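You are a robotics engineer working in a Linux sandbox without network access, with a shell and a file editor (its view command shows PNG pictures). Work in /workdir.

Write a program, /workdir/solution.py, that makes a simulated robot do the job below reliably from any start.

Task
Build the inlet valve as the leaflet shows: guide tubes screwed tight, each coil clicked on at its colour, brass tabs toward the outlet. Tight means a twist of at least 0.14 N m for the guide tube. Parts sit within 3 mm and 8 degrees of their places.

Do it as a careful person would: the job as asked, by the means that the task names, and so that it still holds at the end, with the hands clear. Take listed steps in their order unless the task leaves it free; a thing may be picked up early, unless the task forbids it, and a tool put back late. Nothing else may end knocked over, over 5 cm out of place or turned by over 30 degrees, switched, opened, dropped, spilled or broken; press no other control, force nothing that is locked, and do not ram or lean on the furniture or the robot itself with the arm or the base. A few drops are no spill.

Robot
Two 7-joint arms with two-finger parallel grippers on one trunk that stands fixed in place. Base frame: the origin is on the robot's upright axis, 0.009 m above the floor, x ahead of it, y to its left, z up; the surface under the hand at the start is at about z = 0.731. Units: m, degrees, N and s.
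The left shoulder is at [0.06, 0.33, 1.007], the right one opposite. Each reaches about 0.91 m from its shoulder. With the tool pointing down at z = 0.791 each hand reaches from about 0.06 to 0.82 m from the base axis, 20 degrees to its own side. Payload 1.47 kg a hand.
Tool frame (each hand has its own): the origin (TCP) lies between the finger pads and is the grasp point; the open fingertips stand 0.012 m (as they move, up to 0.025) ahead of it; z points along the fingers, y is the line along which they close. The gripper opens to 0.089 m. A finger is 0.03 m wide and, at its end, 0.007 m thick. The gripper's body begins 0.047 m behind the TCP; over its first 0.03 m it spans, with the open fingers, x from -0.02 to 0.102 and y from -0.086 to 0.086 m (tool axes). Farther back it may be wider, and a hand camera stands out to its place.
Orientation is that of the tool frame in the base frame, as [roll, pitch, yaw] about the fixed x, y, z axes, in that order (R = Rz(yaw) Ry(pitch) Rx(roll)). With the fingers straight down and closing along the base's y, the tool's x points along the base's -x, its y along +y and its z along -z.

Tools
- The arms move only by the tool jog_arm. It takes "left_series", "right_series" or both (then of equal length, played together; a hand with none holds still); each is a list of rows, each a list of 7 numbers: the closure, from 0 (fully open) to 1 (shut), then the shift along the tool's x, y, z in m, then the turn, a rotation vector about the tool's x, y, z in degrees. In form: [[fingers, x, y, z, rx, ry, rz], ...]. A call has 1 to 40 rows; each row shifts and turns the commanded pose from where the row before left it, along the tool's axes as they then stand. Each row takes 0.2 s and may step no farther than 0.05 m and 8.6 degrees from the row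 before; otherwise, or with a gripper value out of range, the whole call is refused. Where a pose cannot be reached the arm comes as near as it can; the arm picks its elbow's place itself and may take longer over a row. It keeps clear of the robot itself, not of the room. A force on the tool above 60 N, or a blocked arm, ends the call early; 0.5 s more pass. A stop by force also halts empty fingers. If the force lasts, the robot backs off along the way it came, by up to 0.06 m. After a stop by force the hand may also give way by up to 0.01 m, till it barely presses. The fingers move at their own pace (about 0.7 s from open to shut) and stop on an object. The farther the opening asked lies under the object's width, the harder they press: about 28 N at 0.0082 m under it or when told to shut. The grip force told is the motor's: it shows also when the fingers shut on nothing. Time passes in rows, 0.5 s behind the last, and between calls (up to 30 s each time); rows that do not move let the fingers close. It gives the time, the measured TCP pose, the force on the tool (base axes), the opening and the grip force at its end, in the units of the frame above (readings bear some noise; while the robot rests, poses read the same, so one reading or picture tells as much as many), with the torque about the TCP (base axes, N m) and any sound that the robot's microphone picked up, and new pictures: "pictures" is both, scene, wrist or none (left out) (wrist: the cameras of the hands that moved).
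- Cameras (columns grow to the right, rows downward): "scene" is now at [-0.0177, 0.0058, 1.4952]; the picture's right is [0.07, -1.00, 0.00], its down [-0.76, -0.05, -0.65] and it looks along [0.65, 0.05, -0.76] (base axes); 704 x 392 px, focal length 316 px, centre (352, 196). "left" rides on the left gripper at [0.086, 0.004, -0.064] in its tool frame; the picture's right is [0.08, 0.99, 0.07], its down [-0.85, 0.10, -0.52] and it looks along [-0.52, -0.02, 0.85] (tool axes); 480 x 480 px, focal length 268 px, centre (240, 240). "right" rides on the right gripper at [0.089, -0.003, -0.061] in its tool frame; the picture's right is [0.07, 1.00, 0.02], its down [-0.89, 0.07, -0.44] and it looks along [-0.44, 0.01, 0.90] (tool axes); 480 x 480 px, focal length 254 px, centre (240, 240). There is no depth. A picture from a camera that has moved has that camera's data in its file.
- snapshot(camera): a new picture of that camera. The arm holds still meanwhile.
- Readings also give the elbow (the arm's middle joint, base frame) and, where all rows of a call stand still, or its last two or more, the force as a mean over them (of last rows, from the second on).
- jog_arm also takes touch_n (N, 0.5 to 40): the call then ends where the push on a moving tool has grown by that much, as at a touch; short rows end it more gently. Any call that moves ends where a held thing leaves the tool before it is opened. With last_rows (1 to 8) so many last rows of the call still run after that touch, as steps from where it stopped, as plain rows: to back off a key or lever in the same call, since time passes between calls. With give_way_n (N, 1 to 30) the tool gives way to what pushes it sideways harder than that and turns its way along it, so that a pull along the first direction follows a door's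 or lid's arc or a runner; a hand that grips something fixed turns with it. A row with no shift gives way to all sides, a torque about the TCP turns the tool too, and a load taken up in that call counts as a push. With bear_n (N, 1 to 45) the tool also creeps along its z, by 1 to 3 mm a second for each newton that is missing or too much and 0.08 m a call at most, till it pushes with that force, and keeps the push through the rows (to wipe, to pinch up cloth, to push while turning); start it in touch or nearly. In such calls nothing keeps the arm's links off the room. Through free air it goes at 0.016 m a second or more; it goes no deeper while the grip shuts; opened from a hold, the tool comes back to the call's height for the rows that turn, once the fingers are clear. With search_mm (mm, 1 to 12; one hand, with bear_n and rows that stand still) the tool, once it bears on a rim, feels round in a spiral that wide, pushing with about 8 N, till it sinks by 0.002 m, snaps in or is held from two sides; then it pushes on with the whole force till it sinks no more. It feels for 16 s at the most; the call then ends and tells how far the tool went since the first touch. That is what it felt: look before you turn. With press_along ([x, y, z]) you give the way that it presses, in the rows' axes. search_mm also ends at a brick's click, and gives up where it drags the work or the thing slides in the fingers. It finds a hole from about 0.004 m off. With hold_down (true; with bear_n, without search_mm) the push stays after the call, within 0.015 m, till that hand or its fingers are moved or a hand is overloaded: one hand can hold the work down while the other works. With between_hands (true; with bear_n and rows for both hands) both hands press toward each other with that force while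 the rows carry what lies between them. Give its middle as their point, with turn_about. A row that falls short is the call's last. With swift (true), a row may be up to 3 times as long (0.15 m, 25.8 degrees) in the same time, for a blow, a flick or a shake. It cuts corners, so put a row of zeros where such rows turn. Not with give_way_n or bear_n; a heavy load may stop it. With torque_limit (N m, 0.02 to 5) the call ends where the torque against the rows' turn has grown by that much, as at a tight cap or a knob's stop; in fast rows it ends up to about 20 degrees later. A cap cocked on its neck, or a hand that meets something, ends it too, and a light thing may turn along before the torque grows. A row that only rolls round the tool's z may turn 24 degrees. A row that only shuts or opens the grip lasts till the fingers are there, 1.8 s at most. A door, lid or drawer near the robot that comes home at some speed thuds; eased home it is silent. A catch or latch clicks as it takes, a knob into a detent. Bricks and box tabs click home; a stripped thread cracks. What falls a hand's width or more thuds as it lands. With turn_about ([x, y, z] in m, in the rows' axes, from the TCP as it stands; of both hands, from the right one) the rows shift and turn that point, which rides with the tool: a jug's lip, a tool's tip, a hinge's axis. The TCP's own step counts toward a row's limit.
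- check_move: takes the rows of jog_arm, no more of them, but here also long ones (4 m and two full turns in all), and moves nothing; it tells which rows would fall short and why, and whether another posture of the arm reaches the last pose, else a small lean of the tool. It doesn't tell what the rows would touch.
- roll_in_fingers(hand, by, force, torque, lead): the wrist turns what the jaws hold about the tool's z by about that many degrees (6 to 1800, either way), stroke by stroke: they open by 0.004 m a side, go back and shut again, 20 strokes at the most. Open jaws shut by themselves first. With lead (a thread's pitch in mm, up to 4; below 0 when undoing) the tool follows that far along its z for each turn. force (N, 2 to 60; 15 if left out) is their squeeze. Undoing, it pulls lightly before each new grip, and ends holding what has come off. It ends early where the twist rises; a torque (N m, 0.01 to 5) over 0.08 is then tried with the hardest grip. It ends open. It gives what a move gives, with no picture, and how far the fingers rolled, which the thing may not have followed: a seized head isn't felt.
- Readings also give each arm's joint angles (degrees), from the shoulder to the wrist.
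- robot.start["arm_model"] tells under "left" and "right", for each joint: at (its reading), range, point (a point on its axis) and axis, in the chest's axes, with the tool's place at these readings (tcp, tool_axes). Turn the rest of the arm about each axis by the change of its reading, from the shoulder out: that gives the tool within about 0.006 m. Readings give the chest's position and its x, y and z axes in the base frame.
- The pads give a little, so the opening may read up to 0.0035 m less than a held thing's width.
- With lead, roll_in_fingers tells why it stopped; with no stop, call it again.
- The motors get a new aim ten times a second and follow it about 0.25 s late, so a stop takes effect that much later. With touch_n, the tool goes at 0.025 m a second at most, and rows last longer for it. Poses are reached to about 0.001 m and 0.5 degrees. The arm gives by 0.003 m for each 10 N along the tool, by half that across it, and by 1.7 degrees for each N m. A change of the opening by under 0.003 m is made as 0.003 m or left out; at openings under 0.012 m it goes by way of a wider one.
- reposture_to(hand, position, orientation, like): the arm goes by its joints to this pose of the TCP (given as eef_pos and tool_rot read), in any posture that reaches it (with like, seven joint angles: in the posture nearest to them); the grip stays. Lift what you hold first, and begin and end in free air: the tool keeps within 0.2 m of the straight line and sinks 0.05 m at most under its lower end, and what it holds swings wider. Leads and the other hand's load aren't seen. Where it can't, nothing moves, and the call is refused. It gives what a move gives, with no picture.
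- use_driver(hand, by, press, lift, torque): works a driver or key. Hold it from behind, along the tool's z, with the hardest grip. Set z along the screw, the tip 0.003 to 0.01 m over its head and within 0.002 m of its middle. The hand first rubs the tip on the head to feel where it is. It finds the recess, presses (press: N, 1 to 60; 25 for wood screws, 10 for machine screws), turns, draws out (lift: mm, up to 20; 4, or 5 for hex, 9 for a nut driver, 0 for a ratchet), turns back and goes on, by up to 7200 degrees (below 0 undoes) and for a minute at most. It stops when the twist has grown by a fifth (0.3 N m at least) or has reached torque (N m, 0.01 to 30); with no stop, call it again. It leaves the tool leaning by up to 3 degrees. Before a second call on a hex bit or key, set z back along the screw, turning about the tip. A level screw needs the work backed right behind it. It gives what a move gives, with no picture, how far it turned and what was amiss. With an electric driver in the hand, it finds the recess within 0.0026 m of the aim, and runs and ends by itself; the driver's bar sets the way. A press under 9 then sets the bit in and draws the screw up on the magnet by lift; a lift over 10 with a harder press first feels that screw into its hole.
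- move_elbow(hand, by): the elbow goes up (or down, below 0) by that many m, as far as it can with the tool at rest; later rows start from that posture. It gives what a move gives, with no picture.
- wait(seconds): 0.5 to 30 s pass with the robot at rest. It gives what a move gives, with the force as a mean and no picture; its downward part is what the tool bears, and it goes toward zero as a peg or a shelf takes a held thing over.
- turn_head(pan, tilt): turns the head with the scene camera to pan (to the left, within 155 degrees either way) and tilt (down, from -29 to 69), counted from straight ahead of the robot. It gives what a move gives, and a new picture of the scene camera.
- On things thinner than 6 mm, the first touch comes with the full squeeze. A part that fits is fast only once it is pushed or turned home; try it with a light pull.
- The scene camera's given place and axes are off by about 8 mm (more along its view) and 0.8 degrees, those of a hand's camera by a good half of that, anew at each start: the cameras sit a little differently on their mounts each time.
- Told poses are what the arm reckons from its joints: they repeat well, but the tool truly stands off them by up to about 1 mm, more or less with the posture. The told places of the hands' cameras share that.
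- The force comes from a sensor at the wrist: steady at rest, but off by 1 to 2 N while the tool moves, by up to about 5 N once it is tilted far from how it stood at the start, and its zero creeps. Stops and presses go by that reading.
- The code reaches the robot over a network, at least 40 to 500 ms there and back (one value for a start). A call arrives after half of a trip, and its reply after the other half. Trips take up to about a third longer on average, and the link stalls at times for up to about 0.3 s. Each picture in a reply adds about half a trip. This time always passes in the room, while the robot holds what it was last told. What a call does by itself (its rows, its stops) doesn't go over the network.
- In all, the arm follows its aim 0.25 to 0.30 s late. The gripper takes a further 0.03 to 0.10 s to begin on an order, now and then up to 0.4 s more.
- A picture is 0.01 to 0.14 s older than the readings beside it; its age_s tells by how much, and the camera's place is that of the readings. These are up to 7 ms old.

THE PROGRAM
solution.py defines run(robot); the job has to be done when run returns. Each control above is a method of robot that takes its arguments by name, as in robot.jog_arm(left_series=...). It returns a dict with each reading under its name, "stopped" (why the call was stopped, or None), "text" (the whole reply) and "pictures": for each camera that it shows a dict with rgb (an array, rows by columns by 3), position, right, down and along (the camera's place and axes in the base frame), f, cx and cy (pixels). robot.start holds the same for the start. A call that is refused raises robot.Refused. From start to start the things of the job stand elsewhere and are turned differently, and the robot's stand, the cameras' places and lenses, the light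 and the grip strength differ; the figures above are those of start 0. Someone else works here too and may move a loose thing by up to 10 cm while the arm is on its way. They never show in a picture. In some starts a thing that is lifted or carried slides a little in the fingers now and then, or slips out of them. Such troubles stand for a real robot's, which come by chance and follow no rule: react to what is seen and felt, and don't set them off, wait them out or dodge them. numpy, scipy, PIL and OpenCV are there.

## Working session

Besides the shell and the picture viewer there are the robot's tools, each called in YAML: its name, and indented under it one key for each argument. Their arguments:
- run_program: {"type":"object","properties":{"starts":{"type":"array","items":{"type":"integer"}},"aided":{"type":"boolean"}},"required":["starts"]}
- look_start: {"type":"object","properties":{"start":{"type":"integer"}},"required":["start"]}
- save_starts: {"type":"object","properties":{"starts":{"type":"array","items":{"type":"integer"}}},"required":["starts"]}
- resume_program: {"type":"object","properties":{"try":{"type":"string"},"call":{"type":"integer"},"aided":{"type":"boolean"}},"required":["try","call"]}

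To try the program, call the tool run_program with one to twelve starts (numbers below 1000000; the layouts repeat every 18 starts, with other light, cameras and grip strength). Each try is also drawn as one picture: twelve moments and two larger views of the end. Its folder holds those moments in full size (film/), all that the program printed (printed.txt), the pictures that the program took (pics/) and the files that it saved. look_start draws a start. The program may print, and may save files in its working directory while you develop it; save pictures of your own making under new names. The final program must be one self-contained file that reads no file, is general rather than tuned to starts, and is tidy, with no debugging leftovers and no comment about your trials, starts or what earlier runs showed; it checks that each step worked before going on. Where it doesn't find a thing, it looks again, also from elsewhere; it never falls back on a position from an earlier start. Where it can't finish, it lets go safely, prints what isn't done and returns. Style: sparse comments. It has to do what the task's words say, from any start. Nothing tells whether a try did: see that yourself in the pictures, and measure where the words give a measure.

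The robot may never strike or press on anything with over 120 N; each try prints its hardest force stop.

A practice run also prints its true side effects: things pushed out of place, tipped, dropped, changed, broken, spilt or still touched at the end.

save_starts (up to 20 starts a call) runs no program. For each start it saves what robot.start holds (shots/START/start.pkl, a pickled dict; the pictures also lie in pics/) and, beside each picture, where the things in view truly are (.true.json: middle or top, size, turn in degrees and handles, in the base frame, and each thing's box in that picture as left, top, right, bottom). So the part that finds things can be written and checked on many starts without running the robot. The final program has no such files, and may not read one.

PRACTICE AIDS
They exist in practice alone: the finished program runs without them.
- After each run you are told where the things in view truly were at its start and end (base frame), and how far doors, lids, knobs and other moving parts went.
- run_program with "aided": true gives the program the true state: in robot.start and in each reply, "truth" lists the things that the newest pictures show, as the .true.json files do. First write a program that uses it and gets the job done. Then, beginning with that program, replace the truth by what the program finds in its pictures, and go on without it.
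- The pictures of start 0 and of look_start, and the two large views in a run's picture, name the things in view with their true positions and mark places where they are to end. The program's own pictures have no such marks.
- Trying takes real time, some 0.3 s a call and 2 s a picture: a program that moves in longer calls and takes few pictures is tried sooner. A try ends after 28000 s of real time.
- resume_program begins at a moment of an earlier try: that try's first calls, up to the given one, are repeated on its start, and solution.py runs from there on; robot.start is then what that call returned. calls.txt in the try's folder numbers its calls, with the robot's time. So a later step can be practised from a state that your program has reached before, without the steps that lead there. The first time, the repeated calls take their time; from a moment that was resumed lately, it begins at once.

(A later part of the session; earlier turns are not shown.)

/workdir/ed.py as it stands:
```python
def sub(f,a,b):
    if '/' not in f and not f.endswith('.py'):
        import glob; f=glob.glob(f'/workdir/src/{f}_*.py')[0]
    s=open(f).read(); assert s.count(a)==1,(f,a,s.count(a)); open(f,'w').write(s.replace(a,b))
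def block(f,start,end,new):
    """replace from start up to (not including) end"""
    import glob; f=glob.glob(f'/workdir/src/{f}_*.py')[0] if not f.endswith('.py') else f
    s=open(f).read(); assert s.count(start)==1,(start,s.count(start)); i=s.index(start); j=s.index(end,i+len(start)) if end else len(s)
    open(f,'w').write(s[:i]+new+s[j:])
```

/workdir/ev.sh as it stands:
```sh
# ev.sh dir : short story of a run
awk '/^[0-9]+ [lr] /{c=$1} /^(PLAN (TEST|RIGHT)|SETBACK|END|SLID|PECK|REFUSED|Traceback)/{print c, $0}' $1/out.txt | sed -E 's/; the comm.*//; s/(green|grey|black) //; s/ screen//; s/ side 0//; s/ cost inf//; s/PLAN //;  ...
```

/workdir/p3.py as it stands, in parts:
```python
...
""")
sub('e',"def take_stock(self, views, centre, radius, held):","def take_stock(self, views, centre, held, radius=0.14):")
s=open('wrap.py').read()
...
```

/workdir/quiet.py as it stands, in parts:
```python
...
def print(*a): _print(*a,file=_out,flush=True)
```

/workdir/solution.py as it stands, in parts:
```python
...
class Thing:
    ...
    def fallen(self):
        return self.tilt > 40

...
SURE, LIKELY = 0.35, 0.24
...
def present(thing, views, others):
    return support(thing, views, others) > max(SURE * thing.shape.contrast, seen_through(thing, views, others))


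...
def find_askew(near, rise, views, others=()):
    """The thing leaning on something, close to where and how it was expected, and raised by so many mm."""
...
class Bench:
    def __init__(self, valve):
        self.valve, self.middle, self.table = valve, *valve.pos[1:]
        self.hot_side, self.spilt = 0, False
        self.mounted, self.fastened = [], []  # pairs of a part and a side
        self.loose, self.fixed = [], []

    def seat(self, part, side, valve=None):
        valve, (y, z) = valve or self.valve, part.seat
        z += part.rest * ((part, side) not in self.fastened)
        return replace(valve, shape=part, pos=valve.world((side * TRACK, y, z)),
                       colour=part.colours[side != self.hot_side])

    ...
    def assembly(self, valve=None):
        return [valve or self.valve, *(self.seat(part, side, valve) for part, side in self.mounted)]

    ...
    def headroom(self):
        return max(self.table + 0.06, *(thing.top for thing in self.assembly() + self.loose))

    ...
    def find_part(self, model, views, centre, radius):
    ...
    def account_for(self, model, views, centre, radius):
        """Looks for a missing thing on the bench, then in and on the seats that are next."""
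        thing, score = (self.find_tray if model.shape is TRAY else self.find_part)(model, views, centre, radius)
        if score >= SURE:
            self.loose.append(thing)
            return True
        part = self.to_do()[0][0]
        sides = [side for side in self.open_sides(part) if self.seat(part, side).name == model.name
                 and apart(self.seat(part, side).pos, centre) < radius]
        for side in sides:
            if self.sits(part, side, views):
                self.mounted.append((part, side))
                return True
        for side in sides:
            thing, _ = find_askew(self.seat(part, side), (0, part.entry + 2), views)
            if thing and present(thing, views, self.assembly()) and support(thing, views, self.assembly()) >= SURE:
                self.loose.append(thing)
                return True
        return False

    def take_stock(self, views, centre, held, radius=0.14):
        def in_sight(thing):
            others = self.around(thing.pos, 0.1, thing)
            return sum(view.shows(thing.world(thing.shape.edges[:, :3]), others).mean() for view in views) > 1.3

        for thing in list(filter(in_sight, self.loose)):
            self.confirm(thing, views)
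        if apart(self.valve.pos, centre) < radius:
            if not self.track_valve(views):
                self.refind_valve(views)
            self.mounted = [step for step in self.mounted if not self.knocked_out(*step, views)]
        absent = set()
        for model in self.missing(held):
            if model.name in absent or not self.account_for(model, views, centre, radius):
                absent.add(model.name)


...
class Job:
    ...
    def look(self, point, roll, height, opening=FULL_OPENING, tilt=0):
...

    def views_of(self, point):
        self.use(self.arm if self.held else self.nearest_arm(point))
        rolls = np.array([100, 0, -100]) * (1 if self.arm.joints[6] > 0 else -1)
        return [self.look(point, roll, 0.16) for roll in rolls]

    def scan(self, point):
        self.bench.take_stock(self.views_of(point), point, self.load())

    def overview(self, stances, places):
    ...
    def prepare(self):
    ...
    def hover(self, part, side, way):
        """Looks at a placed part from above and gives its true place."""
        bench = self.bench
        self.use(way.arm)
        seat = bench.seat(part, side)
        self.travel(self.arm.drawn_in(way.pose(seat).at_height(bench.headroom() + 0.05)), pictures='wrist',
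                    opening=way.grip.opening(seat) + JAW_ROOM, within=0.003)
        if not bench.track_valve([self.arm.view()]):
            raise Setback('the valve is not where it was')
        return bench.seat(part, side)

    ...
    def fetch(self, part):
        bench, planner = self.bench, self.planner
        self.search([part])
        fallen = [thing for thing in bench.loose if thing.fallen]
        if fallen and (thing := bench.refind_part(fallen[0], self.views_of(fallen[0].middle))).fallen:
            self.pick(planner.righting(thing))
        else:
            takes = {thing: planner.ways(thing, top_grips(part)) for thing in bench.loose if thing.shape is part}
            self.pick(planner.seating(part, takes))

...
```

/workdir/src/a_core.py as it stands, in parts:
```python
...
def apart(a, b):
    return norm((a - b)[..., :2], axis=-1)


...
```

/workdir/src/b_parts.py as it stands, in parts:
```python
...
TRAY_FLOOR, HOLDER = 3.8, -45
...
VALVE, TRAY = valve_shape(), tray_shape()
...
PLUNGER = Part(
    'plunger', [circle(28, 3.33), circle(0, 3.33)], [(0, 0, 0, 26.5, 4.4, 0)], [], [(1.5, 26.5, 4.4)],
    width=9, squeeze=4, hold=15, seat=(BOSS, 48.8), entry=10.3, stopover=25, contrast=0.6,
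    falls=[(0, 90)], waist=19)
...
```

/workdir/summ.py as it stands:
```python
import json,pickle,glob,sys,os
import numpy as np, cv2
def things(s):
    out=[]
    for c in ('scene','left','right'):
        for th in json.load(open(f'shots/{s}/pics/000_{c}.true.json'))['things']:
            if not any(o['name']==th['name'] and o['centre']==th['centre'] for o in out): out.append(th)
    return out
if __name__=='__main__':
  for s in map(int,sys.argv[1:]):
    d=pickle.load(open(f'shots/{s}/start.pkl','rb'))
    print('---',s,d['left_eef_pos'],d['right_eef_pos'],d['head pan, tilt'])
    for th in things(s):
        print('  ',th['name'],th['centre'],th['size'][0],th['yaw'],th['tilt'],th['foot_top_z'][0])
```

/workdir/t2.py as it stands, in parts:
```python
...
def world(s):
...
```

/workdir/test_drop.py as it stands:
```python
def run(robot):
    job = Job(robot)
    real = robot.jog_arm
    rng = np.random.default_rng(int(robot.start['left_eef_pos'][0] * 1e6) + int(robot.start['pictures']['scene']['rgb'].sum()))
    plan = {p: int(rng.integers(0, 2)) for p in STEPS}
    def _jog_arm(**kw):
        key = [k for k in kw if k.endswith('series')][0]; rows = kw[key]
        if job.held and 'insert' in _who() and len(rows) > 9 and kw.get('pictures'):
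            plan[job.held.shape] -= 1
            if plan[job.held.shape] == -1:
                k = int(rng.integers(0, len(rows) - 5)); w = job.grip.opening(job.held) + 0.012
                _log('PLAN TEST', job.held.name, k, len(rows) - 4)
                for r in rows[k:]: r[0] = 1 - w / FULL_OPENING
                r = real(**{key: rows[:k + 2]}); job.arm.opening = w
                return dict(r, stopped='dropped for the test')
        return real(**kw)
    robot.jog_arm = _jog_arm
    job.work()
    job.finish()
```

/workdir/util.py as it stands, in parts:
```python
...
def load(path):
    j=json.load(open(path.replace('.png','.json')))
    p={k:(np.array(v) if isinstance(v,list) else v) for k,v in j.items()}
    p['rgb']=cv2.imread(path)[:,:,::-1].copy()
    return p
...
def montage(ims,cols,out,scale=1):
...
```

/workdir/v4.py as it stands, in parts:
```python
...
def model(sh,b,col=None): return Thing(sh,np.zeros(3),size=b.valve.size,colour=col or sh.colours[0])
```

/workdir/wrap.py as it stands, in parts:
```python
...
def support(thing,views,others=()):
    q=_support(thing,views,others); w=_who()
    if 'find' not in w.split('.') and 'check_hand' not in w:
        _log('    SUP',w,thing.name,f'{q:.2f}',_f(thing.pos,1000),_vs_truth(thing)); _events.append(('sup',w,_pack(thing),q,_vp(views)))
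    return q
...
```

run_program:
  starts: [164,165,166,167,168,169,170,171,172,173]

```text
start 164: the program ran to its end; ended at 838 s after 265 calls; force stops 0; side effects: none; picture: runs/032_start164/film.png
truly, at the start (base frame, m): inlet valve body middle [0.611, -0.004, 0.762], turned -75.0 degrees; diaphragm middle [0.527, 0.355, 0.753], turned 122.0 degrees; plunger middle [0.525, 0.284, 0.757], turned 107.0 degrees; filter screen middle [0.51, 0.247, 0.755], turned -26.0 degrees; diaphragm middle [0.539, -0.204, 0.753], turned 64.0 degrees; plunger middle [0.531, -0.264, 0.757], turned -15.0 degrees; filter screen middle [0.541, -0.304, 0.755], turned -47.0 degrees; guide tube middle [0.623, 0.331, 0.77], turned 33.0 degrees; red coil middle [0.626, -0.283, 0.758], turned -146.0 degrees; guide tube middle [0.597, -0.211, 0.77], turned -78.0 degrees; blue coil middle [0.61, 0.241, 0.758], turned -12.0 degrees; beige parts tray middle [0.576, -0.249, 0.747], turned -96.0 degrees; white parts tray middle [0.582, 0.297, 0.747], turned -94.0 degrees
truly, at the end (base frame, m): inlet valve body middle [0.611, -0.004, 0.762], turned -75.0 degrees; filter screen middle [0.588, -0.047, 0.775], turned -76.0 degrees; filter screen middle [0.57, 0.023, 0.775], turned 105.0 degrees; guide tube middle [0.64, -0.034, 0.804], turned -65.0 degrees; red coil middle [0.628, 0.037, 0.813], turned -76.0 degrees; guide tube middle [0.622, 0.036, 0.804], turned -136.0 degrees; blue coil middle [0.647, -0.032, 0.813], turned -76.0 degrees; white parts tray middle [0.582, 0.297, 0.747], turned -94.0 degrees; beige parts tray middle [0.576, -0.249, 0.747], turned -96.0 degrees

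start 165: the program ran to its end; ended at 1271 s after 347 calls; force stops 0; side effects: none; picture: runs/032_start165/film.png
truly, at the start (base frame, m): inlet valve body middle [0.682, -0.101, 0.764], turned -96.0 degrees; diaphragm middle [0.668, 0.244, 0.754], turned 121.0 degrees; plunger middle [0.638, 0.202, 0.759], turned -70.0 degrees; filter screen middle [0.658, 0.127, 0.757], turned 153.0 degrees; diaphragm middle [0.623, -0.329, 0.754], turned -64.0 degrees; plunger middle [0.646, -0.419, 0.759], turned 28.0 degrees; filter screen middle [0.666, -0.461, 0.757], turned 172.0 degrees; guide tube middle [0.73, 0.253, 0.773], turned 79.0 degrees; red coil middle [0.737, -0.398, 0.76], turned -51.0 degrees; guide tube middle [0.667, -0.288, 0.773], turned 56.0 degrees; blue coil middle [0.746, 0.171, 0.76], turned -157.0 degrees
truly, at the end (base frame, m): inlet valve body middle [0.681, -0.101, 0.764], turned -96.0 degrees; filter screen middle [0.641, -0.135, 0.778], turned -96.0 degrees; guide tube middle [0.707, -0.065, 0.81], turned 101.0 degrees; red coil middle [0.715, -0.066, 0.819], turned -96.0 degrees; guide tube middle [0.699, -0.142, 0.81], turned 140.0 degrees; blue coil middle [0.706, -0.143, 0.819], turned -97.0 degrees; beige parts tray middle [0.678, -0.368, 0.748], turned -49.0 degrees; white parts tray middle [0.704, 0.202, 0.748], turned -98.0 degrees

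start 166: the program ran to its end; ended at 938 s after 291 calls; force stops 0; side effects: none; picture: runs/032_start166/film.png
truly, at the start (base frame, m): inlet valve body middle [0.687, -0.02, 0.758], turned -105.0 degrees; diaphragm middle [0.696, 0.389, 0.748], turned 101.0 degrees; filter screen middle [0.648, 0.239, 0.75], turned 136.0 degrees; diaphragm middle [0.663, -0.244, 0.748], turned 160.0 degrees; plunger middle [0.654, -0.316, 0.752], turned 126.0 degrees; filter screen middle [0.665, -0.357, 0.75], turned -157.0 degrees; guide tube middle [0.78, 0.343, 0.767], turned 138.0 degrees; red coil middle [0.728, -0.349, 0.753], turned -43.0 degrees; guide tube middle [0.749, -0.256, 0.767], turned -140.0 degrees; blue coil middle [0.717, 0.252, 0.753], turned 55.0 degrees
truly, at the end (base frame, m): inlet valve body middle [0.687, -0.02, 0.758], turned -105.0 degrees; guide tube middle [0.72, 0.013, 0.805], turned 157.0 degrees; red coil middle [0.727, 0.011, 0.814], turned -105.0 degrees; guide tube middle [0.698, -0.065, 0.805], turned -58.0 degrees; blue coil middle [0.706, -0.066, 0.814], turned -102.0 degrees; beige parts tray middle [0.7, -0.317, 0.741], turned -91.0 degrees; white parts tray middle [0.721, 0.299, 0.741], turned -113.0 degrees

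start 167: the program ran to its end; ended at 1037 s after 279 calls; force stops 0; side effects: none; picture: runs/032_start167/film.png
truly, at the start (base frame, m): inlet valve body middle [0.636, 0.025, 0.758], turned -107.0 degrees; diaphragm middle [0.603, 0.295, 0.748], turned 166.0 degrees; plunger middle [0.581, 0.272, 0.752], turned -164.0 degrees; filter screen middle [0.578, 0.21, 0.75], turned -25.0 degrees; diaphragm middle [0.587, -0.186, 0.748], turned -33.0 degrees; plunger middle [0.58, -0.234, 0.752], turned -50.0 degrees; filter screen middle [0.604, -0.299, 0.75], turned 91.0 degrees; guide tube middle [0.677, 0.283, 0.767], turned 118.0 degrees; red coil middle [0.675, 0.195, 0.753], turned 62.0 degrees; guide tube middle [0.663, -0.173, 0.767], turned -121.0 degrees; blue coil middle [0.658, -0.299, 0.753], turned 29.0 degrees; beige parts tray middle [0.63, -0.25, 0.741], turned -86.0 degrees; white parts tray middle [0.64, 0.255, 0.741], turned -87.0 degrees
truly, at the end (base frame, m): inlet valve body middle [0.636, 0.025, 0.758], turned -107.0 degrees; filter screen middle [0.589, -0.002, 0.772], turned -107.0 degrees; filter screen middle [0.612, 0.074, 0.772], turned 73.0 degrees; guide tube middle [0.669, 0.057, 0.804], turned -97.0 degrees; red coil middle [0.676, 0.055, 0.814], turned -107.0 degrees; guide tube middle [0.646, -0.02, 0.804], turned 54.0 degrees; blue coil middle [0.653, -0.022, 0.814], turned -107.0 degrees; beige parts tray middle [0.63, -0.25, 0.741], turned -86.0 degrees; white parts tray middle [0.64, 0.255, 0.741], turned -87.0 degrees

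start 168: the program ran to its end; ended at 864 s after 262 calls; force stops 0; side effects: none; picture: runs/032_start168/film.png
truly, at the start (base frame, m): inlet valve body middle [0.628, 0.124, 0.757], turned -81.0 degrees; diaphragm middle [0.574, 0.463, 0.747], turned 2.0 degrees; plunger middle [0.549, 0.396, 0.751], turned 68.0 degrees; filter screen middle [0.552, 0.351, 0.749], turned 80.0 degrees; diaphragm middle [0.62, -0.096, 0.747], turned -174.0 degrees; plunger middle [0.555, -0.156, 0.751], turned -174.0 degrees; filter screen middle [0.528, -0.23, 0.749], turned 96.0 degrees; guide tube middle [0.672, 0.451, 0.765], turned 98.0 degrees; red coil middle [0.63, 0.34, 0.752], turned -172.0 degrees; guide tube middle [0.671, -0.183, 0.765], turned 163.0 degrees; blue coil middle [0.624, -0.258, 0.752], turned -1.0 degrees; beige parts tray middle [0.618, -0.186, 0.74], turned -122.0 degrees
truly, at the end (base frame, m): inlet valve body middle [0.629, 0.124, 0.757], turned -83.0 degrees; filter screen middle [0.598, 0.081, 0.77], turned -83.0 degrees; filter screen middle [0.589, 0.159, 0.77], turned 97.0 degrees; guide tube middle [0.656, 0.088, 0.802], turned 103.0 degrees; red coil middle [0.654, 0.166, 0.812], turned -83.0 degrees; guide tube middle [0.646, 0.165, 0.802], turned -116.0 degrees; blue coil middle [0.663, 0.089, 0.812], turned -83.0 degrees; white parts tray middle [0.619, 0.399, 0.74], turned -100.0 degrees; beige parts tray middle [0.618, -0.186, 0.74], turned -122.0 degrees

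start 169: the program ran to its end; ended at 828 s after 270 calls; force stops 0; side effects: none; picture: runs/032_start169/film.png
truly, at the start (base frame, m): inlet valve body middle [0.638, -0.129, 0.755], turned -65.0 degrees; diaphragm middle [0.563, 0.218, 0.745], turned -17.0 degrees; plunger middle [0.566, 0.164, 0.75], turned 164.0 degrees; filter screen middle [0.592, 0.117, 0.748], turned 132.0 degrees; diaphragm middle [0.534, -0.302, 0.745], turned 31.0 degrees; plunger middle [0.527, -0.372, 0.75], turned 134.0 degrees; filter screen middle [0.523, -0.398, 0.748], turned -130.0 degrees; guide tube middle [0.647, 0.198, 0.764], turned 155.0 degrees; red coil middle [0.641, -0.395, 0.751], turned 140.0 degrees; guide tube middle [0.642, -0.322, 0.764], turned 62.0 degrees; blue coil middle [0.672, 0.103, 0.751], turned -64.0 degrees; beige parts tray middle [0.588, -0.352, 0.739], turned -97.0 degrees; white parts tray middle [0.627, 0.165, 0.739], turned -87.0 degrees
truly, at the end (base frame, m): inlet valve body middle [0.638, -0.129, 0.755], turned -66.0 degrees; guide tube middle [0.675, -0.155, 0.801], turned 153.0 degrees; red coil middle [0.649, -0.081, 0.81], turned -65.0 degrees; guide tube middle [0.642, -0.084, 0.801], turned 166.0 degrees; blue coil middle [0.681, -0.152, 0.81], turned -65.0 degrees; beige parts tray middle [0.588, -0.352, 0.739], turned -97.0 degrees; white parts tray middle [0.627, 0.165, 0.739], turned -87.0 degrees

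start 170: the program ran to its end; ended at 866 s after 270 calls; force stops 0; side effects: none; picture: runs/032_start170/film.png
truly, at the start (base frame, m): inlet valve body middle [0.614, 0.133, 0.763], turned -108.0 degrees; diaphragm middle [0.478, 0.423, 0.753], turned -61.0 degrees; plunger middle [0.528, 0.344, 0.757], turned 169.0 degrees; filter screen middle [0.526, 0.316, 0.755], turned 133.0 degrees; diaphragm middle [0.602, -0.14, 0.753], turned -12.0 degrees; plunger middle [0.563, -0.193, 0.757], turned 101.0 degrees; filter screen middle [0.523, -0.229, 0.755], turned 63.0 degrees; guide tube middle [0.585, 0.448, 0.772], turned -111.0 degrees; red coil middle [0.63, 0.375, 0.758], turned 131.0 degrees; guide tube middle [0.674, -0.207, 0.772], turned 124.0 degrees; blue coil middle [0.63, -0.262, 0.758], turned 111.0 degrees; white parts tray middle [0.567, 0.39, 0.746], turned -63.0 degrees; beige parts tray middle [0.611, -0.212, 0.746], turned -128.0 degrees
truly, at the end (base frame, m): inlet valve body middle [0.614, 0.133, 0.763], turned -108.0 degrees; filter screen middle [0.591, 0.183, 0.778], turned -108.0 degrees; filter screen middle [0.566, 0.106, 0.778], turned 72.0 degrees; guide tube middle [0.649, 0.165, 0.811], turned -162.0 degrees; red coil middle [0.657, 0.162, 0.821], turned -108.0 degrees; guide tube middle [0.624, 0.086, 0.811], turned 129.0 degrees; blue coil middle [0.631, 0.084, 0.821], turned -109.0 degrees; white parts tray middle [0.567, 0.391, 0.746], turned -63.0 degrees; beige parts tray middle [0.611, -0.212, 0.746], turned -128.0 degrees

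start 171: the program ran to its end; ended at 1013 s after 304 calls; force stops 0; side effects: none; picture: runs/032_start171/film.png
truly, at the start (base frame, m): inlet valve body middle [0.653, 0.105, 0.765], turned -82.0 degrees; diaphragm middle [0.607, 0.415, 0.756], turned 158.0 degrees; plunger middle [0.61, 0.381, 0.76], turned 169.0 degrees; filter screen middle [0.609, 0.323, 0.758], turned 143.0 degrees; diaphragm middle [0.591, -0.178, 0.756], turned -34.0 degrees; plunger middle [0.588, -0.245, 0.76], turned 28.0 degrees; filter screen middle [0.585, -0.296, 0.758], turned 133.0 degrees; guide tube middle [0.701, 0.413, 0.774], turned 100.0 degrees; red coil middle [0.697, 0.315, 0.761], turned 170.0 degrees; guide tube middle [0.695, -0.222, 0.774], turned -162.0 degrees; blue coil middle [0.636, -0.294, 0.761], turned 77.0 degrees; white parts tray middle [0.649, 0.366, 0.749], turned -94.0 degrees; beige parts tray middle [0.635, -0.24, 0.749], turned -106.0 degrees
truly, at the end (base frame, m): inlet valve body middle [0.654, 0.106, 0.765], turned -82.0 degrees; filter screen middle [0.624, 0.063, 0.779], turned 98.0 degrees; filter screen middle [0.613, 0.139, 0.779], turned 98.0 degrees; guide tube middle [0.68, 0.071, 0.81], turned -65.0 degrees; red coil middle [0.677, 0.148, 0.819], turned -82.0 degrees; guide tube middle [0.67, 0.147, 0.81], turned 74.0 degrees; blue coil middle [0.688, 0.072, 0.819], turned -82.0 degrees; white parts tray middle [0.649, 0.366, 0.749], turned -94.0 degrees; beige parts tray middle [0.635, -0.24, 0.749], turned -106.0 degrees

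start 172: the program ran to its end; ended at 846 s after 252 calls; force stops 0; side effects: none; picture: runs/032_start172/film.png
truly, at the start (base frame, m): inlet valve body middle [0.649, 0.036, 0.77], turned -105.0 degrees; diaphragm middle [0.66, 0.439, 0.76], turned -126.0 degrees; plunger middle [0.639, 0.393, 0.764], turned 176.0 degrees; filter screen middle [0.632, 0.32, 0.762], turned -177.0 degrees; diaphragm middle [0.636, -0.176, 0.76], turned -159.0 degrees; plunger middle [0.652, -0.215, 0.764], turned -107.0 degrees; filter screen middle [0.641, -0.275, 0.762], turned 73.0 degrees; guide tube middle [0.749, 0.417, 0.778], turned -136.0 degrees; red coil middle [0.736, 0.354, 0.765], turned -155.0 degrees; guide tube middle [0.739, -0.145, 0.778], turned -47.0 degrees; blue coil middle [0.751, -0.219, 0.765], turned -92.0 degrees; white parts tray middle [0.7, 0.389, 0.753], turned -89.0 degrees
truly, at the end (base frame, m): inlet valve body middle [0.649, 0.035, 0.77], turned -105.0 degrees; filter screen middle [0.625, 0.083, 0.783], turned 74.0 degrees; filter screen middle [0.603, 0.007, 0.783], turned 75.0 degrees; guide tube middle [0.68, 0.067, 0.815], turned -108.0 degrees; red coil middle [0.688, 0.065, 0.825], turned -105.0 degrees; guide tube middle [0.66, -0.009, 0.815], turned 28.0 degrees; blue coil middle [0.667, -0.011, 0.825], turned -105.0 degrees; white parts tray middle [0.7, 0.389, 0.753], turned -89.0 degrees; beige parts tray middle [0.696, -0.205, 0.753], turned -77.0 degrees

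start 173: the program ran to its end; ended at 862 s after 263 calls; force stops 0; side effects: none; picture: runs/032_start173/film.png
truly, at the start (base frame, m): inlet valve body middle [0.623, -0.053, 0.772], turned -98.0 degrees; diaphragm middle [0.652, 0.261, 0.762], turned 44.0 degrees; plunger middle [0.622, 0.177, 0.766], turned -103.0 degrees; filter screen middle [0.612, 0.139, 0.764], turned -12.0 degrees; diaphragm middle [0.63, -0.279, 0.762], turned 4.0 degrees; plunger middle [0.64, -0.346, 0.766], turned 113.0 degrees; filter screen middle [0.602, -0.397, 0.764], turned 16.0 degrees; guide tube middle [0.706, 0.222, 0.78], turned 124.0 degrees; red coil middle [0.702, -0.409, 0.767], turned 41.0 degrees; guide tube middle [0.7, -0.309, 0.78], turned -33.0 degrees; blue coil middle [0.709, 0.101, 0.767], turned -156.0 degrees; white parts tray middle [0.683, 0.179, 0.756], turned -99.0 degrees; beige parts tray middle [0.66, -0.359, 0.756], turned -99.0 degrees
truly, at the end (base frame, m): inlet valve body middle [0.623, -0.053, 0.772], turned -98.0 degrees; filter screen middle [0.584, -0.085, 0.785], turned -98.0 degrees; filter screen middle [0.594, -0.011, 0.785], turned 82.0 degrees; guide tube middle [0.649, -0.019, 0.815], turned 120.0 degrees; red coil middle [0.656, -0.02, 0.824], turned -99.0 degrees; guide tube middle [0.638, -0.093, 0.815], turned 5.0 degrees; blue coil middle [0.645, -0.094, 0.824], turned -98.0 degrees; beige parts tray middle [0.66, -0.359, 0.756], turned -99.0 degrees; white parts tray middle [0.683, 0.179, 0.756], turned -99.0 degrees
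```

```bash
cd /workdir && ls runs/032_start165 runs/032_start165/pics | head -14 | tr '\n' ' '; echo; cat runs/032_start165/pics/0*_left.json | tr -d ' \n' | head -c 400; echo; wc -c runs/032_*/printed.txt | tail -1; cat > v11.py <<'E'
import glob,json,cv2,os,numpy as np
from util import montage
V={164:(.611,-.004,.79),165:(.681,-.101,.79),166:(.687,-.02,.785),167:(.636,.025,.785),168:(.629,.124,.785),169:(.638,-.129,.78),170:(.614,.133,.79),171:(.654,.106,.79),172:(.649,.035,.795),173:(.623,-.053,.8)}
ims=[]
for st,P in V.items():
    F=sorted(glob.glob(f'runs/032_start{st}/pics/*t.png'),key=lambda f:int(os.path.basename(f).split('_')[0]))
    im=cv2.resize(cv2.imread(F[-1])[::-1,::-1,::-1],(300,300),interpolation=cv2.INTER_AREA); cv2.putText(im,str(st),(3,16),0,.6,(255,0,255),2); ims.append(im)
montage(ims,5,'pics/a.png')
E
rm -f pics/a.png; python v11.py
```

```text
runs/032_start165: calls.txt film film.png pics printed.txt solution.py  runs/032_start165/pics: 000_left.json 000_left.png 000_right.json 000_right.png 000_scene.json 
{"position":[0.3168,0.54,1.1019],"right":[-0.081,0.9964,0.026],"down":[0.8489,0.0552,0.5257],"along":[0.5224,0.0646,-0.8503],"f":242.4,"cx":240.0,"cy":240.0,"age_s":0.046}{"position":[0.7074,-0.0516,0.9729],"right":[0.4997,-0.8575,0.1228],"down":[-0.7834,-0.3868,0.4866],"along":[-0.3697,-0.3393,-0.865],"f":242.4,"cx":240.0,"cy":240.0,"age_s":0.027}{"position":[0.6542,-0.0246,0.8966],"right":[0.967
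0 total
```

View /workdir/pics/a.png

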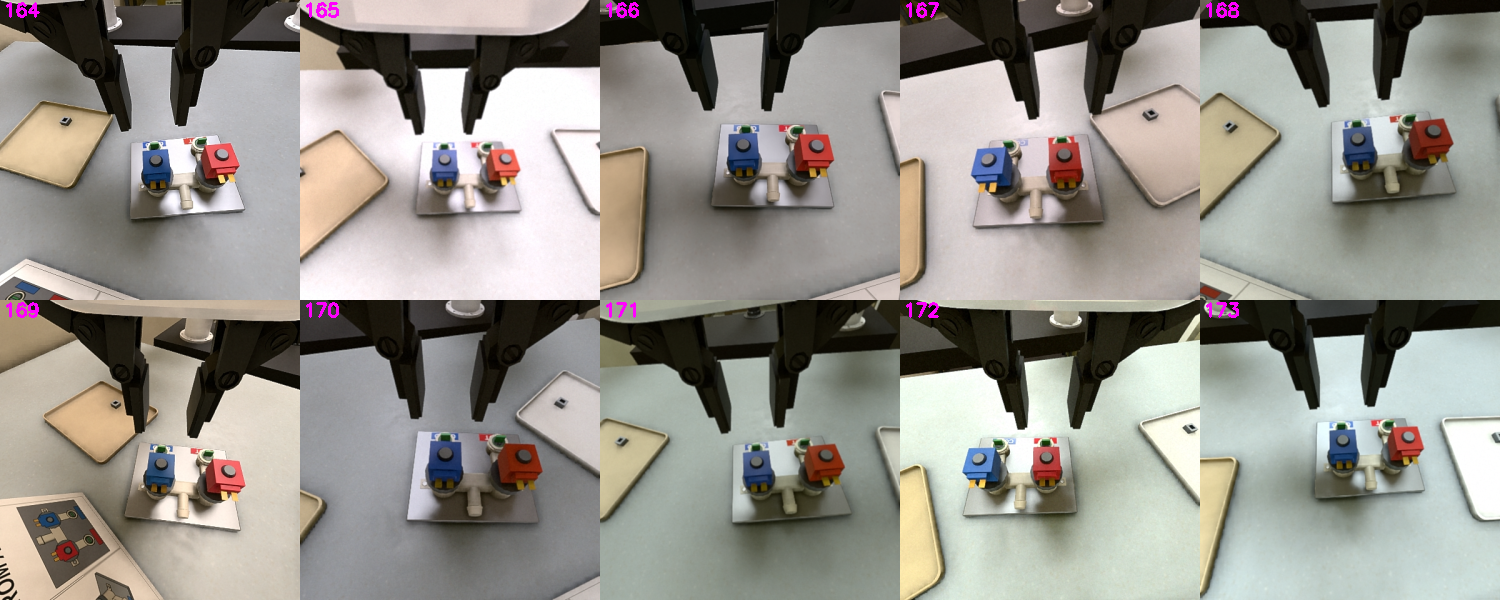

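```bash
cd /workdir && cat > v12.py <<'E'
import glob,json,cv2,os,numpy as np
from util import montage
ims=[]
for st in range(164,174):
    F=sorted(glob.glob(f'runs/032_start{st}/pics/*t.png'),key=lambda f:int(os.path.basename(f).split('_')[0]))[2:]
    J=[json.load(open(f[:-3]+'json')) for f in F]; h=np.array([np.degrees(np.arctan2(j['right'][1],j['right'][0])) for j in J]); z=np.array([j['position'][2] for j in J])
    d=(np.diff(h)+180)%360-180; S=[]; i=10
    while i<len(F)-2:
        if 75<abs(d[i])<125 and 75<abs(d[i+1])<125 and d[i]*d[i+1]>0 and z[i:i+3].min()>0.92: S.append(i); i+=3
        else: i+=1
    print(st,len(F),S)
    for k,i in enumerate(S):
        if k>=2 and i-S[k-1]>3:
            for n in (i-1,i+1):
                im=cv2.resize(cv2.imread(F[n])[::-1,::-1,::-1][60:400,70:410],(250,250),interpolation=cv2.INTER_AREA); cv2.putText(im,f'{st}:{n}',(3,240),0,.6,(255,0,255),2); ims.append(im)
montage(ims,6,'pics/a.png')
E
rm -f pics/a.png; python v12.py
```

```text
164 67 [11, 15]
165 113 [11, 15, 18, 21, 24, 27, 30, 33, 36, 39, 42, 45]
166 78 [11, 15, 28, 49]
167 76 [11, 15, 67]
168 76 [11, 15, 29]
169 78 [11, 15]
170 67 [11, 15]
171 84 [11, 15]
172 71 [11, 15, 28]
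173 71 [11, 15, 44]
```

View /workdir/pics/a.png

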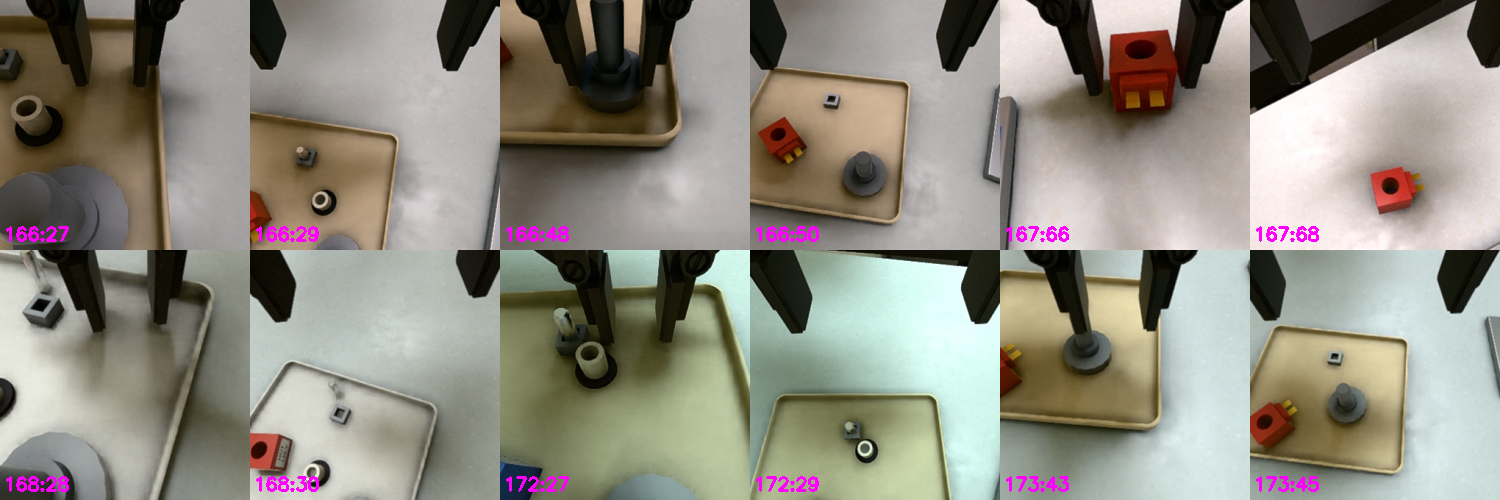

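```bash
cd /workdir && cp solution.py final_v1.py && for d in runs/027_start147 runs/029_start129; do echo $d; sed -n '/^CAL/,/^PLAN/p' $d/out.txt | grep -E "FIND|SUP" | sed -E 's/scan.take_stock.//; s/account_for.//; s/ s [0-9.]+//; s/ [0-9.]+s$//; s/ dT.*//; s/^ +//' | awk '{for(i=1;i<=NF;i++) if($i ~ /^0\.[0-9][0-9]$/){ if($i<0.42) print; break}}' | cut -c1-100 | head -8; done; cat > v13.py <<'E'
import glob,json,cv2,os,numpy as np
from util import montage
F=sorted(glob.glob(f'runs/032_start165/pics/*t.png'),key=lambda f:int(os.path.basename(f).split('_')[0]))[2:]; ims=[]
for n in (11,12,13,15,16,17,45,46,47):
    im=cv2.resize(cv2.imread(F[n])[::-1,::-1,::-1],(320,320),interpolation=cv2.INTER_AREA); cv2.putText(im,f'{n}',(3,310),0,.6,(255,0,255),2); ims.append(im)
montage(ims,3,'pics/a.png')
E
rm -f pics/a.png; python v13.py
```

```text
runs/027_start147
FIND recover.find_tray tray 0.00
FIND recover.find_part blue coil 0.00
FIND recover.find_part grey guide tube 0.21 [667.0 -299.8 769.9] tilt 109 
FIND recover.find_part grey guide tube 0.12 [627.5 -327.2 744.4] tilt 0 
FIND recover.find_part green filter screen 0.32 [667.2 -454.6 757.0] tilt 118 
FIND recover.find_part green filter screen 0.00
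FIND recover.find_part black diaphragm 0.19 [630.8 -333.7 757.3] tilt 107 
FIND recover.find_part black diaphragm 0.00
runs/029_start129
FIND recover.find_tray tray 0.00
FIND recover.find_part blue coil 0.00
FIND recover.find_part grey guide tube 0.22 [667.6 -293.1 769.7] tilt 112
FIND recover.find_part grey guide tube 0.17 [627.7 -327.3 744.2] tilt 0
FIND recover.find_part green filter screen 0.30 [667.5 -454.0 757.3] tilt 119
FIND recover.find_part green filter screen 0.00
FIND recover.find_part black diaphragm 0.18 [626.6 -327.9 757.2] tilt 107
FIND recover.find_part black diaphragm 0.00
```

View /workdir/pics/a.png

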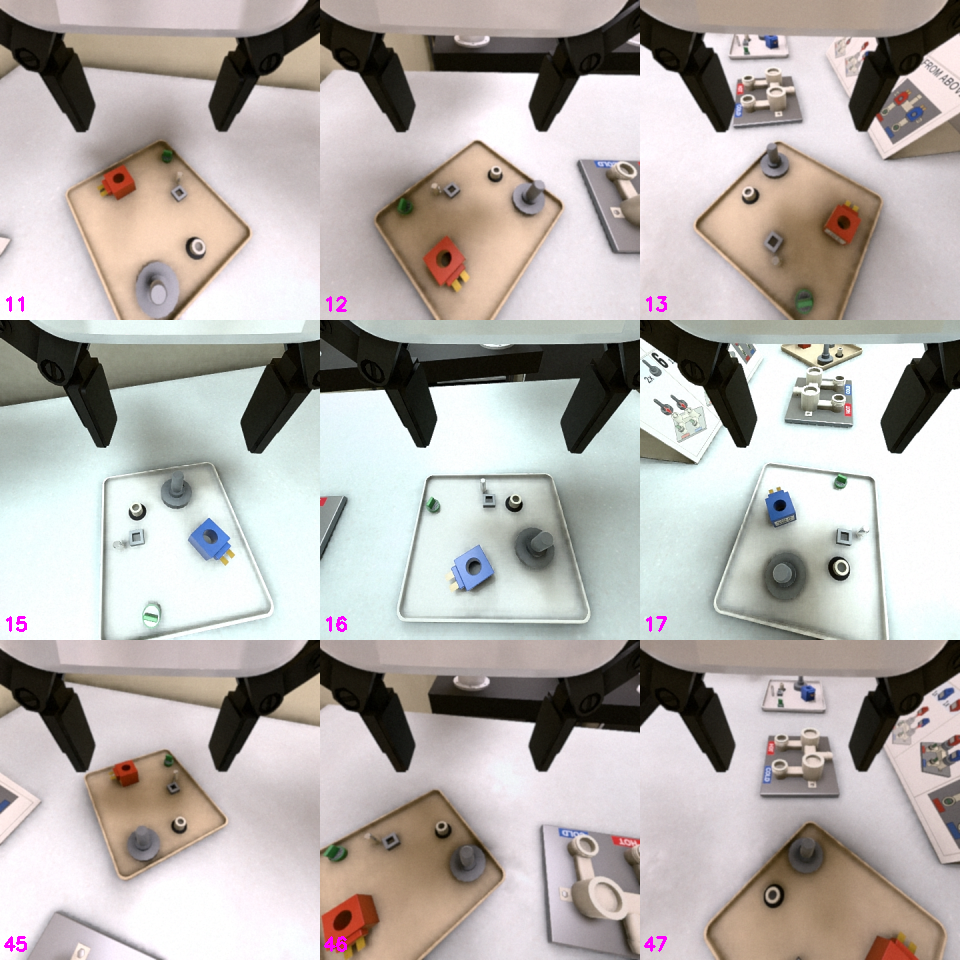

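```bash
cd /workdir && cat > v14.py <<'E'
from t2 import *
for s in range(18):
    b,p=world(s); T=[t for t in b.loose if t.shape is TRAY]
    print(s,[int(1000*min([apart(x.world((0,HOLDER,0)),t.pos) for x in T] or [9])) for t in b.loose if t.shape is PLUNGER],end=' ')
E
python v14.py; echo; for d in runs/02[3-9]_* runs/03[01]_*; do [ -f $d/out.txt ] && echo -n "${d: -3}:" $(sed -n '/^CAL/,/^PLAN/p' $d/out.txt | grep -E "FIND.* plunger .*tilt 0 " | grep -oE "plunger 0\.[0-9]+" | cut -c10- ) "| "; done | sed -E 's/[0-9t]+: \| //g' | cut -c1-900
```

```text
0 [21, 29] 1 [23, 15] 2 [22, 19] 3 [22, 21] 4 [0, 629] 5 [24, 19] 6 [27, 24] 7 [15, 30] 8 [24, 14] 9 [12] 10 [608, 0] 11 [529, 23] 12 [23, 26] 13 [23, 519] 14 [487, 24] 15 [21] 16 [18, 22] 17 [20, 25] 
130: .16 .47 .19 .14 .28 .20 .25 .12 .18 .23 .19 .25 .21 | 131: .62 .18 .43 | 132: .49 .15 .52 | 133: .46 .19 .54 | 134: .60 .16 .50 | 135: .42 .17 .37 | 136: .21 .45 .18 .25 .18 .13 .15 .14 .14 .22 .16 .18 .13 | 137: .53 .17 .47 | 138: .62 .17 .48 | 139: .43 .17 .48 | 140: .48 .18 .48 | 141: .38 .18 .42 | 131: .59 .16 .46 | 136: .18 .48 .15 .15 .20 .14 .16 .15 .16 .16 .16 .20 | 124: .48 .19 .51 | 133: .45 .14 .53 | 136: .19 .49 | 138: .54 .16 .46 | 142: .45 .16 .51 | 143: .57 .20 .47 | 144: .48 .14 .52 | 145: .37 .16 .47 | 146: .44 .16 .54 | 147: .35 .21 .57 | 148: .18 .46 | 149: .56 .15 .48 | 150: .62 .16 .48 | 151: .52 .13 .60 | 152: .57 .14 .37 | 153: .44 .19 .36 | 126: .46 .18 .57 | 127: .49 .17 .44 | 128: .40 .19 .50 | 129: .39 .20 .43 | 131: .64 .16 .45 | 132: .46 .13 .48 | 134: .61 .15 .47 | 135: .46 .18 .39 | 137: .46 .16 .44 | 139: .43 .19 .50 | 126: .44 .19 .52 | 128: .40 .24 
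```

```bash
cd /workdir && cat > p14.py <<'E'
from ed import *
sub('g',"""    def views_of(self, point):""","""    def views_of(self, point, height=0.16):""")
sub('g',"self.look(point, roll, 0.16) for","self.look(point, roll, height) for")
sub('g',"""        self.bench.take_stock(self.views_of(point), point, self.load())
""","""        bench = self.bench
        bench.take_stock(self.views_of(point), point, 0.14, self.load())
        for hunch in bench.hunches:
            bench.take_stock(self.views_of(hunch, bench.headroom() - bench.table + 0.04), hunch, 0.03, self.load())
""")
sub('e',"""        self.loose, self.fixed = [], []
""","""        self.loose, self.fixed = [], []
        self.hunches = []  # places worth a closer look
""")
sub('e',"    def take_stock(self, views, centre, held, radius=0.14):","    def take_stock(self, views, centre, radius, held):")
sub('e',"        absent = set()\n","        absent, self.hunches = set(), []\n")
sub('e',"""                self.loose.append(thing)
                return True
        return False
""","""                self.loose.append(askew)
                return True
        if score >= LIKELY and model.shape is not TRAY:
            self.hunches.append(thing.middle)
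        return False
""")
sub('e',"""            thing, _ = find_askew(self.seat(part, side), (0, part.entry + 2), views)
            if thing and present(thing, views, self.assembly()) and support(thing, views, self.assembly()) >= SURE:
""","""            askew, _ = find_askew(self.seat(part, side), (0, part.entry + 2), views)
            if askew and present(askew, views, self.assembly()) and support(askew, views, self.assembly()) >= SURE:
""")
E
python p14.py; cat > test_close.py <<'E'
def run(robot):
    job = Job(robot); job.prepare(); b = job.bench; o = [f'ready at {len(_calls)} calls']
    for t in [t for t in b.loose if t.shape is PLUNGER]:
        m = Thing(PLUNGER, np.zeros(3), size=t.size)
        for h in (0.16, 0.1):
            vs = job.views_of(t.middle, h); n = len(b.loose)
            b.take_stock(vs, t.middle, 0.03, [])
            false = b.find_part(m, vs, t.middle, 0.06)[1]
            keep = b.loose; b.loose = [x for x in keep if x is not t]
            o.append(f'h{h} {b.find_part(m, vs, t.middle, 0.03)[1]:.2f}/{false:.2f}' + ' LOST' * (len(keep) != n)); b.loose = keep
    print(*o)
E
cat src/*.py test_close.py wrap.py > solution.py; python -c "import solution"
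```

```text
(no output)
```

run_program:
  starts: [165,147,153,152]
  aided: true

```text
start 165: the program ran to its end; ended at 288 s after 49 calls; force stops 0; side effects: none; picture: runs/033_start165/film.png
truly, at the start (base frame, m): inlet valve body middle [0.682, -0.101, 0.764], turned -96.0 degrees; diaphragm middle [0.668, 0.244, 0.754], turned 121.0 degrees; plunger middle [0.638, 0.202, 0.759], turned -70.0 degrees; filter screen middle [0.658, 0.127, 0.757], turned 153.0 degrees; diaphragm middle [0.623, -0.329, 0.754], turned -64.0 degrees; plunger middle [0.646, -0.419, 0.759], turned 28.0 degrees; filter screen middle [0.666, -0.461, 0.757], turned 172.0 degrees; guide tube middle [0.73, 0.253, 0.773], turned 79.0 degrees; red coil middle [0.737, -0.398, 0.76], turned -51.0 degrees; guide tube middle [0.667, -0.288, 0.773], turned 56.0 degrees; blue coil middle [0.746, 0.171, 0.76], turned -157.0 degrees
truly, at the end (base frame, m): inlet valve body middle [0.682, -0.101, 0.764], turned -96.0 degrees; diaphragm middle [0.668, 0.244, 0.754], turned 121.0 degrees; plunger middle [0.638, 0.202, 0.759], turned -70.0 degrees; filter screen middle [0.658, 0.127, 0.757], turned 153.0 degrees; diaphragm middle [0.623, -0.329, 0.754], turned -64.0 degrees; plunger middle [0.646, -0.419, 0.759], turned 28.0 degrees; filter screen middle [0.666, -0.461, 0.757], turned 172.0 degrees; guide tube middle [0.73, 0.253, 0.773], turned 79.0 degrees; red coil middle [0.737, -0.398, 0.76], turned -51.0 degrees; guide tube middle [0.667, -0.288, 0.773], turned 56.0 degrees; blue coil middle [0.746, 0.171, 0.76], turned -157.0 degrees; white parts tray middle [0.704, 0.202, 0.748], turned -97.0 degrees; beige parts tray middle [0.678, -0.368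, 0.748], turned -49.0 degrees; valve leaflet middle [0.972, -0.125, 0.872], turned -97.0 degrees
ready at 36 calls h0.16 0.38/0.14 h0.1 0.43/0.17 h0.16 0.45/0.20 h0.1 0.59/0.16

start 147: the program ran to its end; ended at 253 s after 44 calls; force stops 0; side effects: none; picture: runs/033_start147/film.png
truly, at the start (base frame, m): inlet valve body middle [0.682, -0.101, 0.764], turned -96.0 degrees; diaphragm middle [0.668, 0.244, 0.754], turned 121.0 degrees; plunger middle [0.638, 0.202, 0.759], turned -70.0 degrees; filter screen middle [0.658, 0.127, 0.757], turned 153.0 degrees; diaphragm middle [0.623, -0.329, 0.754], turned -64.0 degrees; plunger middle [0.646, -0.419, 0.759], turned 28.0 degrees; filter screen middle [0.666, -0.461, 0.757], turned 172.0 degrees; guide tube middle [0.73, 0.253, 0.773], turned 79.0 degrees; red coil middle [0.737, -0.398, 0.76], turned -51.0 degrees; guide tube middle [0.667, -0.288, 0.773], turned 56.0 degrees; blue coil middle [0.746, 0.171, 0.76], turned -157.0 degrees; white parts tray middle [0.704, 0.202, 0.748], turned -97.0 degrees; beige parts tray middle [0.678, -0.368, 0.748], turned -49.0 degrees
truly, at the end (base frame, m): inlet valve body middle [0.682, -0.101, 0.764], turned -96.0 degrees; diaphragm middle [0.668, 0.244, 0.754], turned 121.0 degrees; plunger middle [0.638, 0.202, 0.759], turned -70.0 degrees; filter screen middle [0.658, 0.127, 0.757], turned 153.0 degrees; diaphragm middle [0.623, -0.329, 0.754], turned -64.0 degrees; plunger middle [0.646, -0.419, 0.759], turned 28.0 degrees; guide tube middle [0.73, 0.253, 0.773], turned 79.0 degrees; red coil middle [0.737, -0.398, 0.76], turned -51.0 degrees; guide tube middle [0.667, -0.288, 0.773], turned 56.0 degrees; blue coil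 middle [0.746, 0.171, 0.76], turned -157.0 degrees; white parts tray middle [0.704, 0.202, 0.748], turned -97.0 degrees; beige parts tray middle [0.678, -0.368, 0.748], turned -49.0 degrees; valve leaflet middle [0.972, -0.125, 0.872], turned -97.0 degrees
ready at 31 calls h0.16 0.45/0.15 h0.1 0.54/0.12 h0.16 0.54/0.30 h0.1 0.56/0.19

start 153: the program ran to its end; ended at 252 s after 45 calls; force stops 0; side effects: none; picture: runs/033_start153/film.png
truly, at the start (base frame, m): inlet valve body middle [0.653, 0.105, 0.765], turned -82.0 degrees; diaphragm middle [0.607, 0.415, 0.756], turned 158.0 degrees; plunger middle [0.61, 0.381, 0.76], turned 169.0 degrees; filter screen middle [0.609, 0.323, 0.758], turned 143.0 degrees; diaphragm middle [0.591, -0.178, 0.756], turned -34.0 degrees; plunger middle [0.588, -0.245, 0.76], turned 28.0 degrees; filter screen middle [0.585, -0.296, 0.758], turned 133.0 degrees; guide tube middle [0.701, 0.413, 0.774], turned 100.0 degrees; red coil middle [0.697, 0.315, 0.761], turned 170.0 degrees; guide tube middle [0.695, -0.222, 0.774], turned -162.0 degrees; blue coil middle [0.636, -0.294, 0.761], turned 77.0 degrees
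truly, at the end (base frame, m): inlet valve body middle [0.653, 0.105, 0.765], turned -82.0 degrees; diaphragm middle [0.607, 0.415, 0.756], turned 158.0 degrees; plunger middle [0.61, 0.381, 0.76], turned 169.0 degrees; filter screen middle [0.609, 0.323, 0.758], turned 143.0 degrees; diaphragm middle [0.591, -0.178, 0.756], turned -34.0 degrees; plunger middle [0.588, -0.245, 0.76], turned 28.0 degrees; filter screen middle [0.585, -0.296, 0.758], turned 133.0 degrees; guide tube middle [0.701, 0.413, 0.774], turned 100.0 degrees; red coil middle [0.697, 0.315, 0.761], turned 170.0 degrees; guide tube middle [0.695, -0.222, 0.774], turned -162.0 degrees; blue coil middle [0.636, -0.294, 0.761], turned 77.0 degrees; white parts tray middle [0.649, 0.366, 0.749], turned -94.0 degrees; beige parts tray middle [0.635, -0.24, 0.749], turned -106.0 degrees
ready at 32 calls h0.16 0.42/0.16 h0.1 0.48/0.19 h0.16 0.44/0.15 h0.1 0.54/0.11

start 152: the program ran to its end; ended at 252 s after 45 calls; force stops 0; side effects: none; picture: runs/033_start152/film.png
truly, at the start (base frame, m): inlet valve body middle [0.614, 0.133, 0.763], turned -108.0 degrees; diaphragm middle [0.478, 0.423, 0.753], turned -61.0 degrees; plunger middle [0.528, 0.344, 0.757], turned 169.0 degrees; filter screen middle [0.526, 0.316, 0.755], turned 133.0 degrees; diaphragm middle [0.602, -0.14, 0.753], turned -12.0 degrees; plunger middle [0.563, -0.193, 0.757], turned 101.0 degrees; filter screen middle [0.523, -0.229, 0.755], turned 63.0 degrees; guide tube middle [0.585, 0.448, 0.772], turned -111.0 degrees; red coil middle [0.63, 0.375, 0.758], turned 131.0 degrees; guide tube middle [0.674, -0.207, 0.772], turned 124.0 degrees; blue coil middle [0.63, -0.262, 0.758],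 turned 111.0 degrees; white parts tray middle [0.567, 0.39, 0.746], turned -63.0 degrees; beige parts tray middle [0.611, -0.212, 0.746], turned -128.0 degrees
truly, at the end (base frame, m): inlet valve body middle [0.614, 0.133, 0.763], turned -108.0 degrees; diaphragm middle [0.478, 0.423, 0.753], turned -61.0 degrees; plunger middle [0.528, 0.344, 0.757], turned 169.0 degrees; filter screen middle [0.526, 0.316, 0.755], turned 133.0 degrees; diaphragm middle [0.602, -0.14, 0.753], turned -12.0 degrees; plunger middle [0.563, -0.193, 0.757], turned 101.0 degrees; filter screen middle [0.523, -0.229, 0.755], turned 63.0 degrees; guide tube middle [0.585, 0.448, 0.772], turned -111.0 degrees; red coil middle [0.63, 0.375, 0.758], turned 131.0 degrees; guide tube middle [0.674, -0.207, 0.772], turned 124.0 degrees; blue coil middle [0.63, -0.262, 0.758], turned 111.0 degrees; white parts tray middle [0.567, 0.39, 0.746], turned -63.0 degrees; beige parts tray middle [0.611, -0.212, 0.746], turned -128.0 degrees; valve leaflet middle [0.879, 0.087, 0.863], turned -89.0 degrees
ready at 32 calls h0.16 0.50/0.16 h0.1 0.53/0.14 h0.16 0.40/0.14 h0.1 0.41/0.16
```

```bash
cd /workdir && cat > p15.py <<'E'
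from ed import *
sub('g',"""    def views_of(self, point, height=0.16):
""","""    def views_of(self, point, close=False):
        height = 0.105 if close and apart(point, self.bench.valve.pos) > 0.16 else 0.16
""")
sub('g',"""        bench = self.bench
        bench.take_stock(self.views_of(point), point, 0.14, self.load())
        for hunch in bench.hunches:
            bench.take_stock(self.views_of(hunch, bench.headroom() - bench.table + 0.04), hunch, 0.03, self.load())
""","""        self.bench.take_stock(self.views_of(point), point, 0.14, self.load())
        for hunch in self.bench.hunches:
            self.bench.take_stock(self.views_of(hunch, close=True), hunch, 0.04, self.load())
""")
sub('g',"self.views_of(fallen[0].middle)","self.views_of(fallen[0].middle, close=True)")
E
python p15.py; awk 'length>120{print FILENAME":"FNR": "length}' src/*.py; sed 's/k = int(rng.integers(0, len(rows) - 5))/k = int(rng.integers(0, 4))/' test_drop.py > test_drop2.py; cat src/*.py test_drop2.py wrap.py > solution.py; python -c "import solution"
```

```text
(no output)
```

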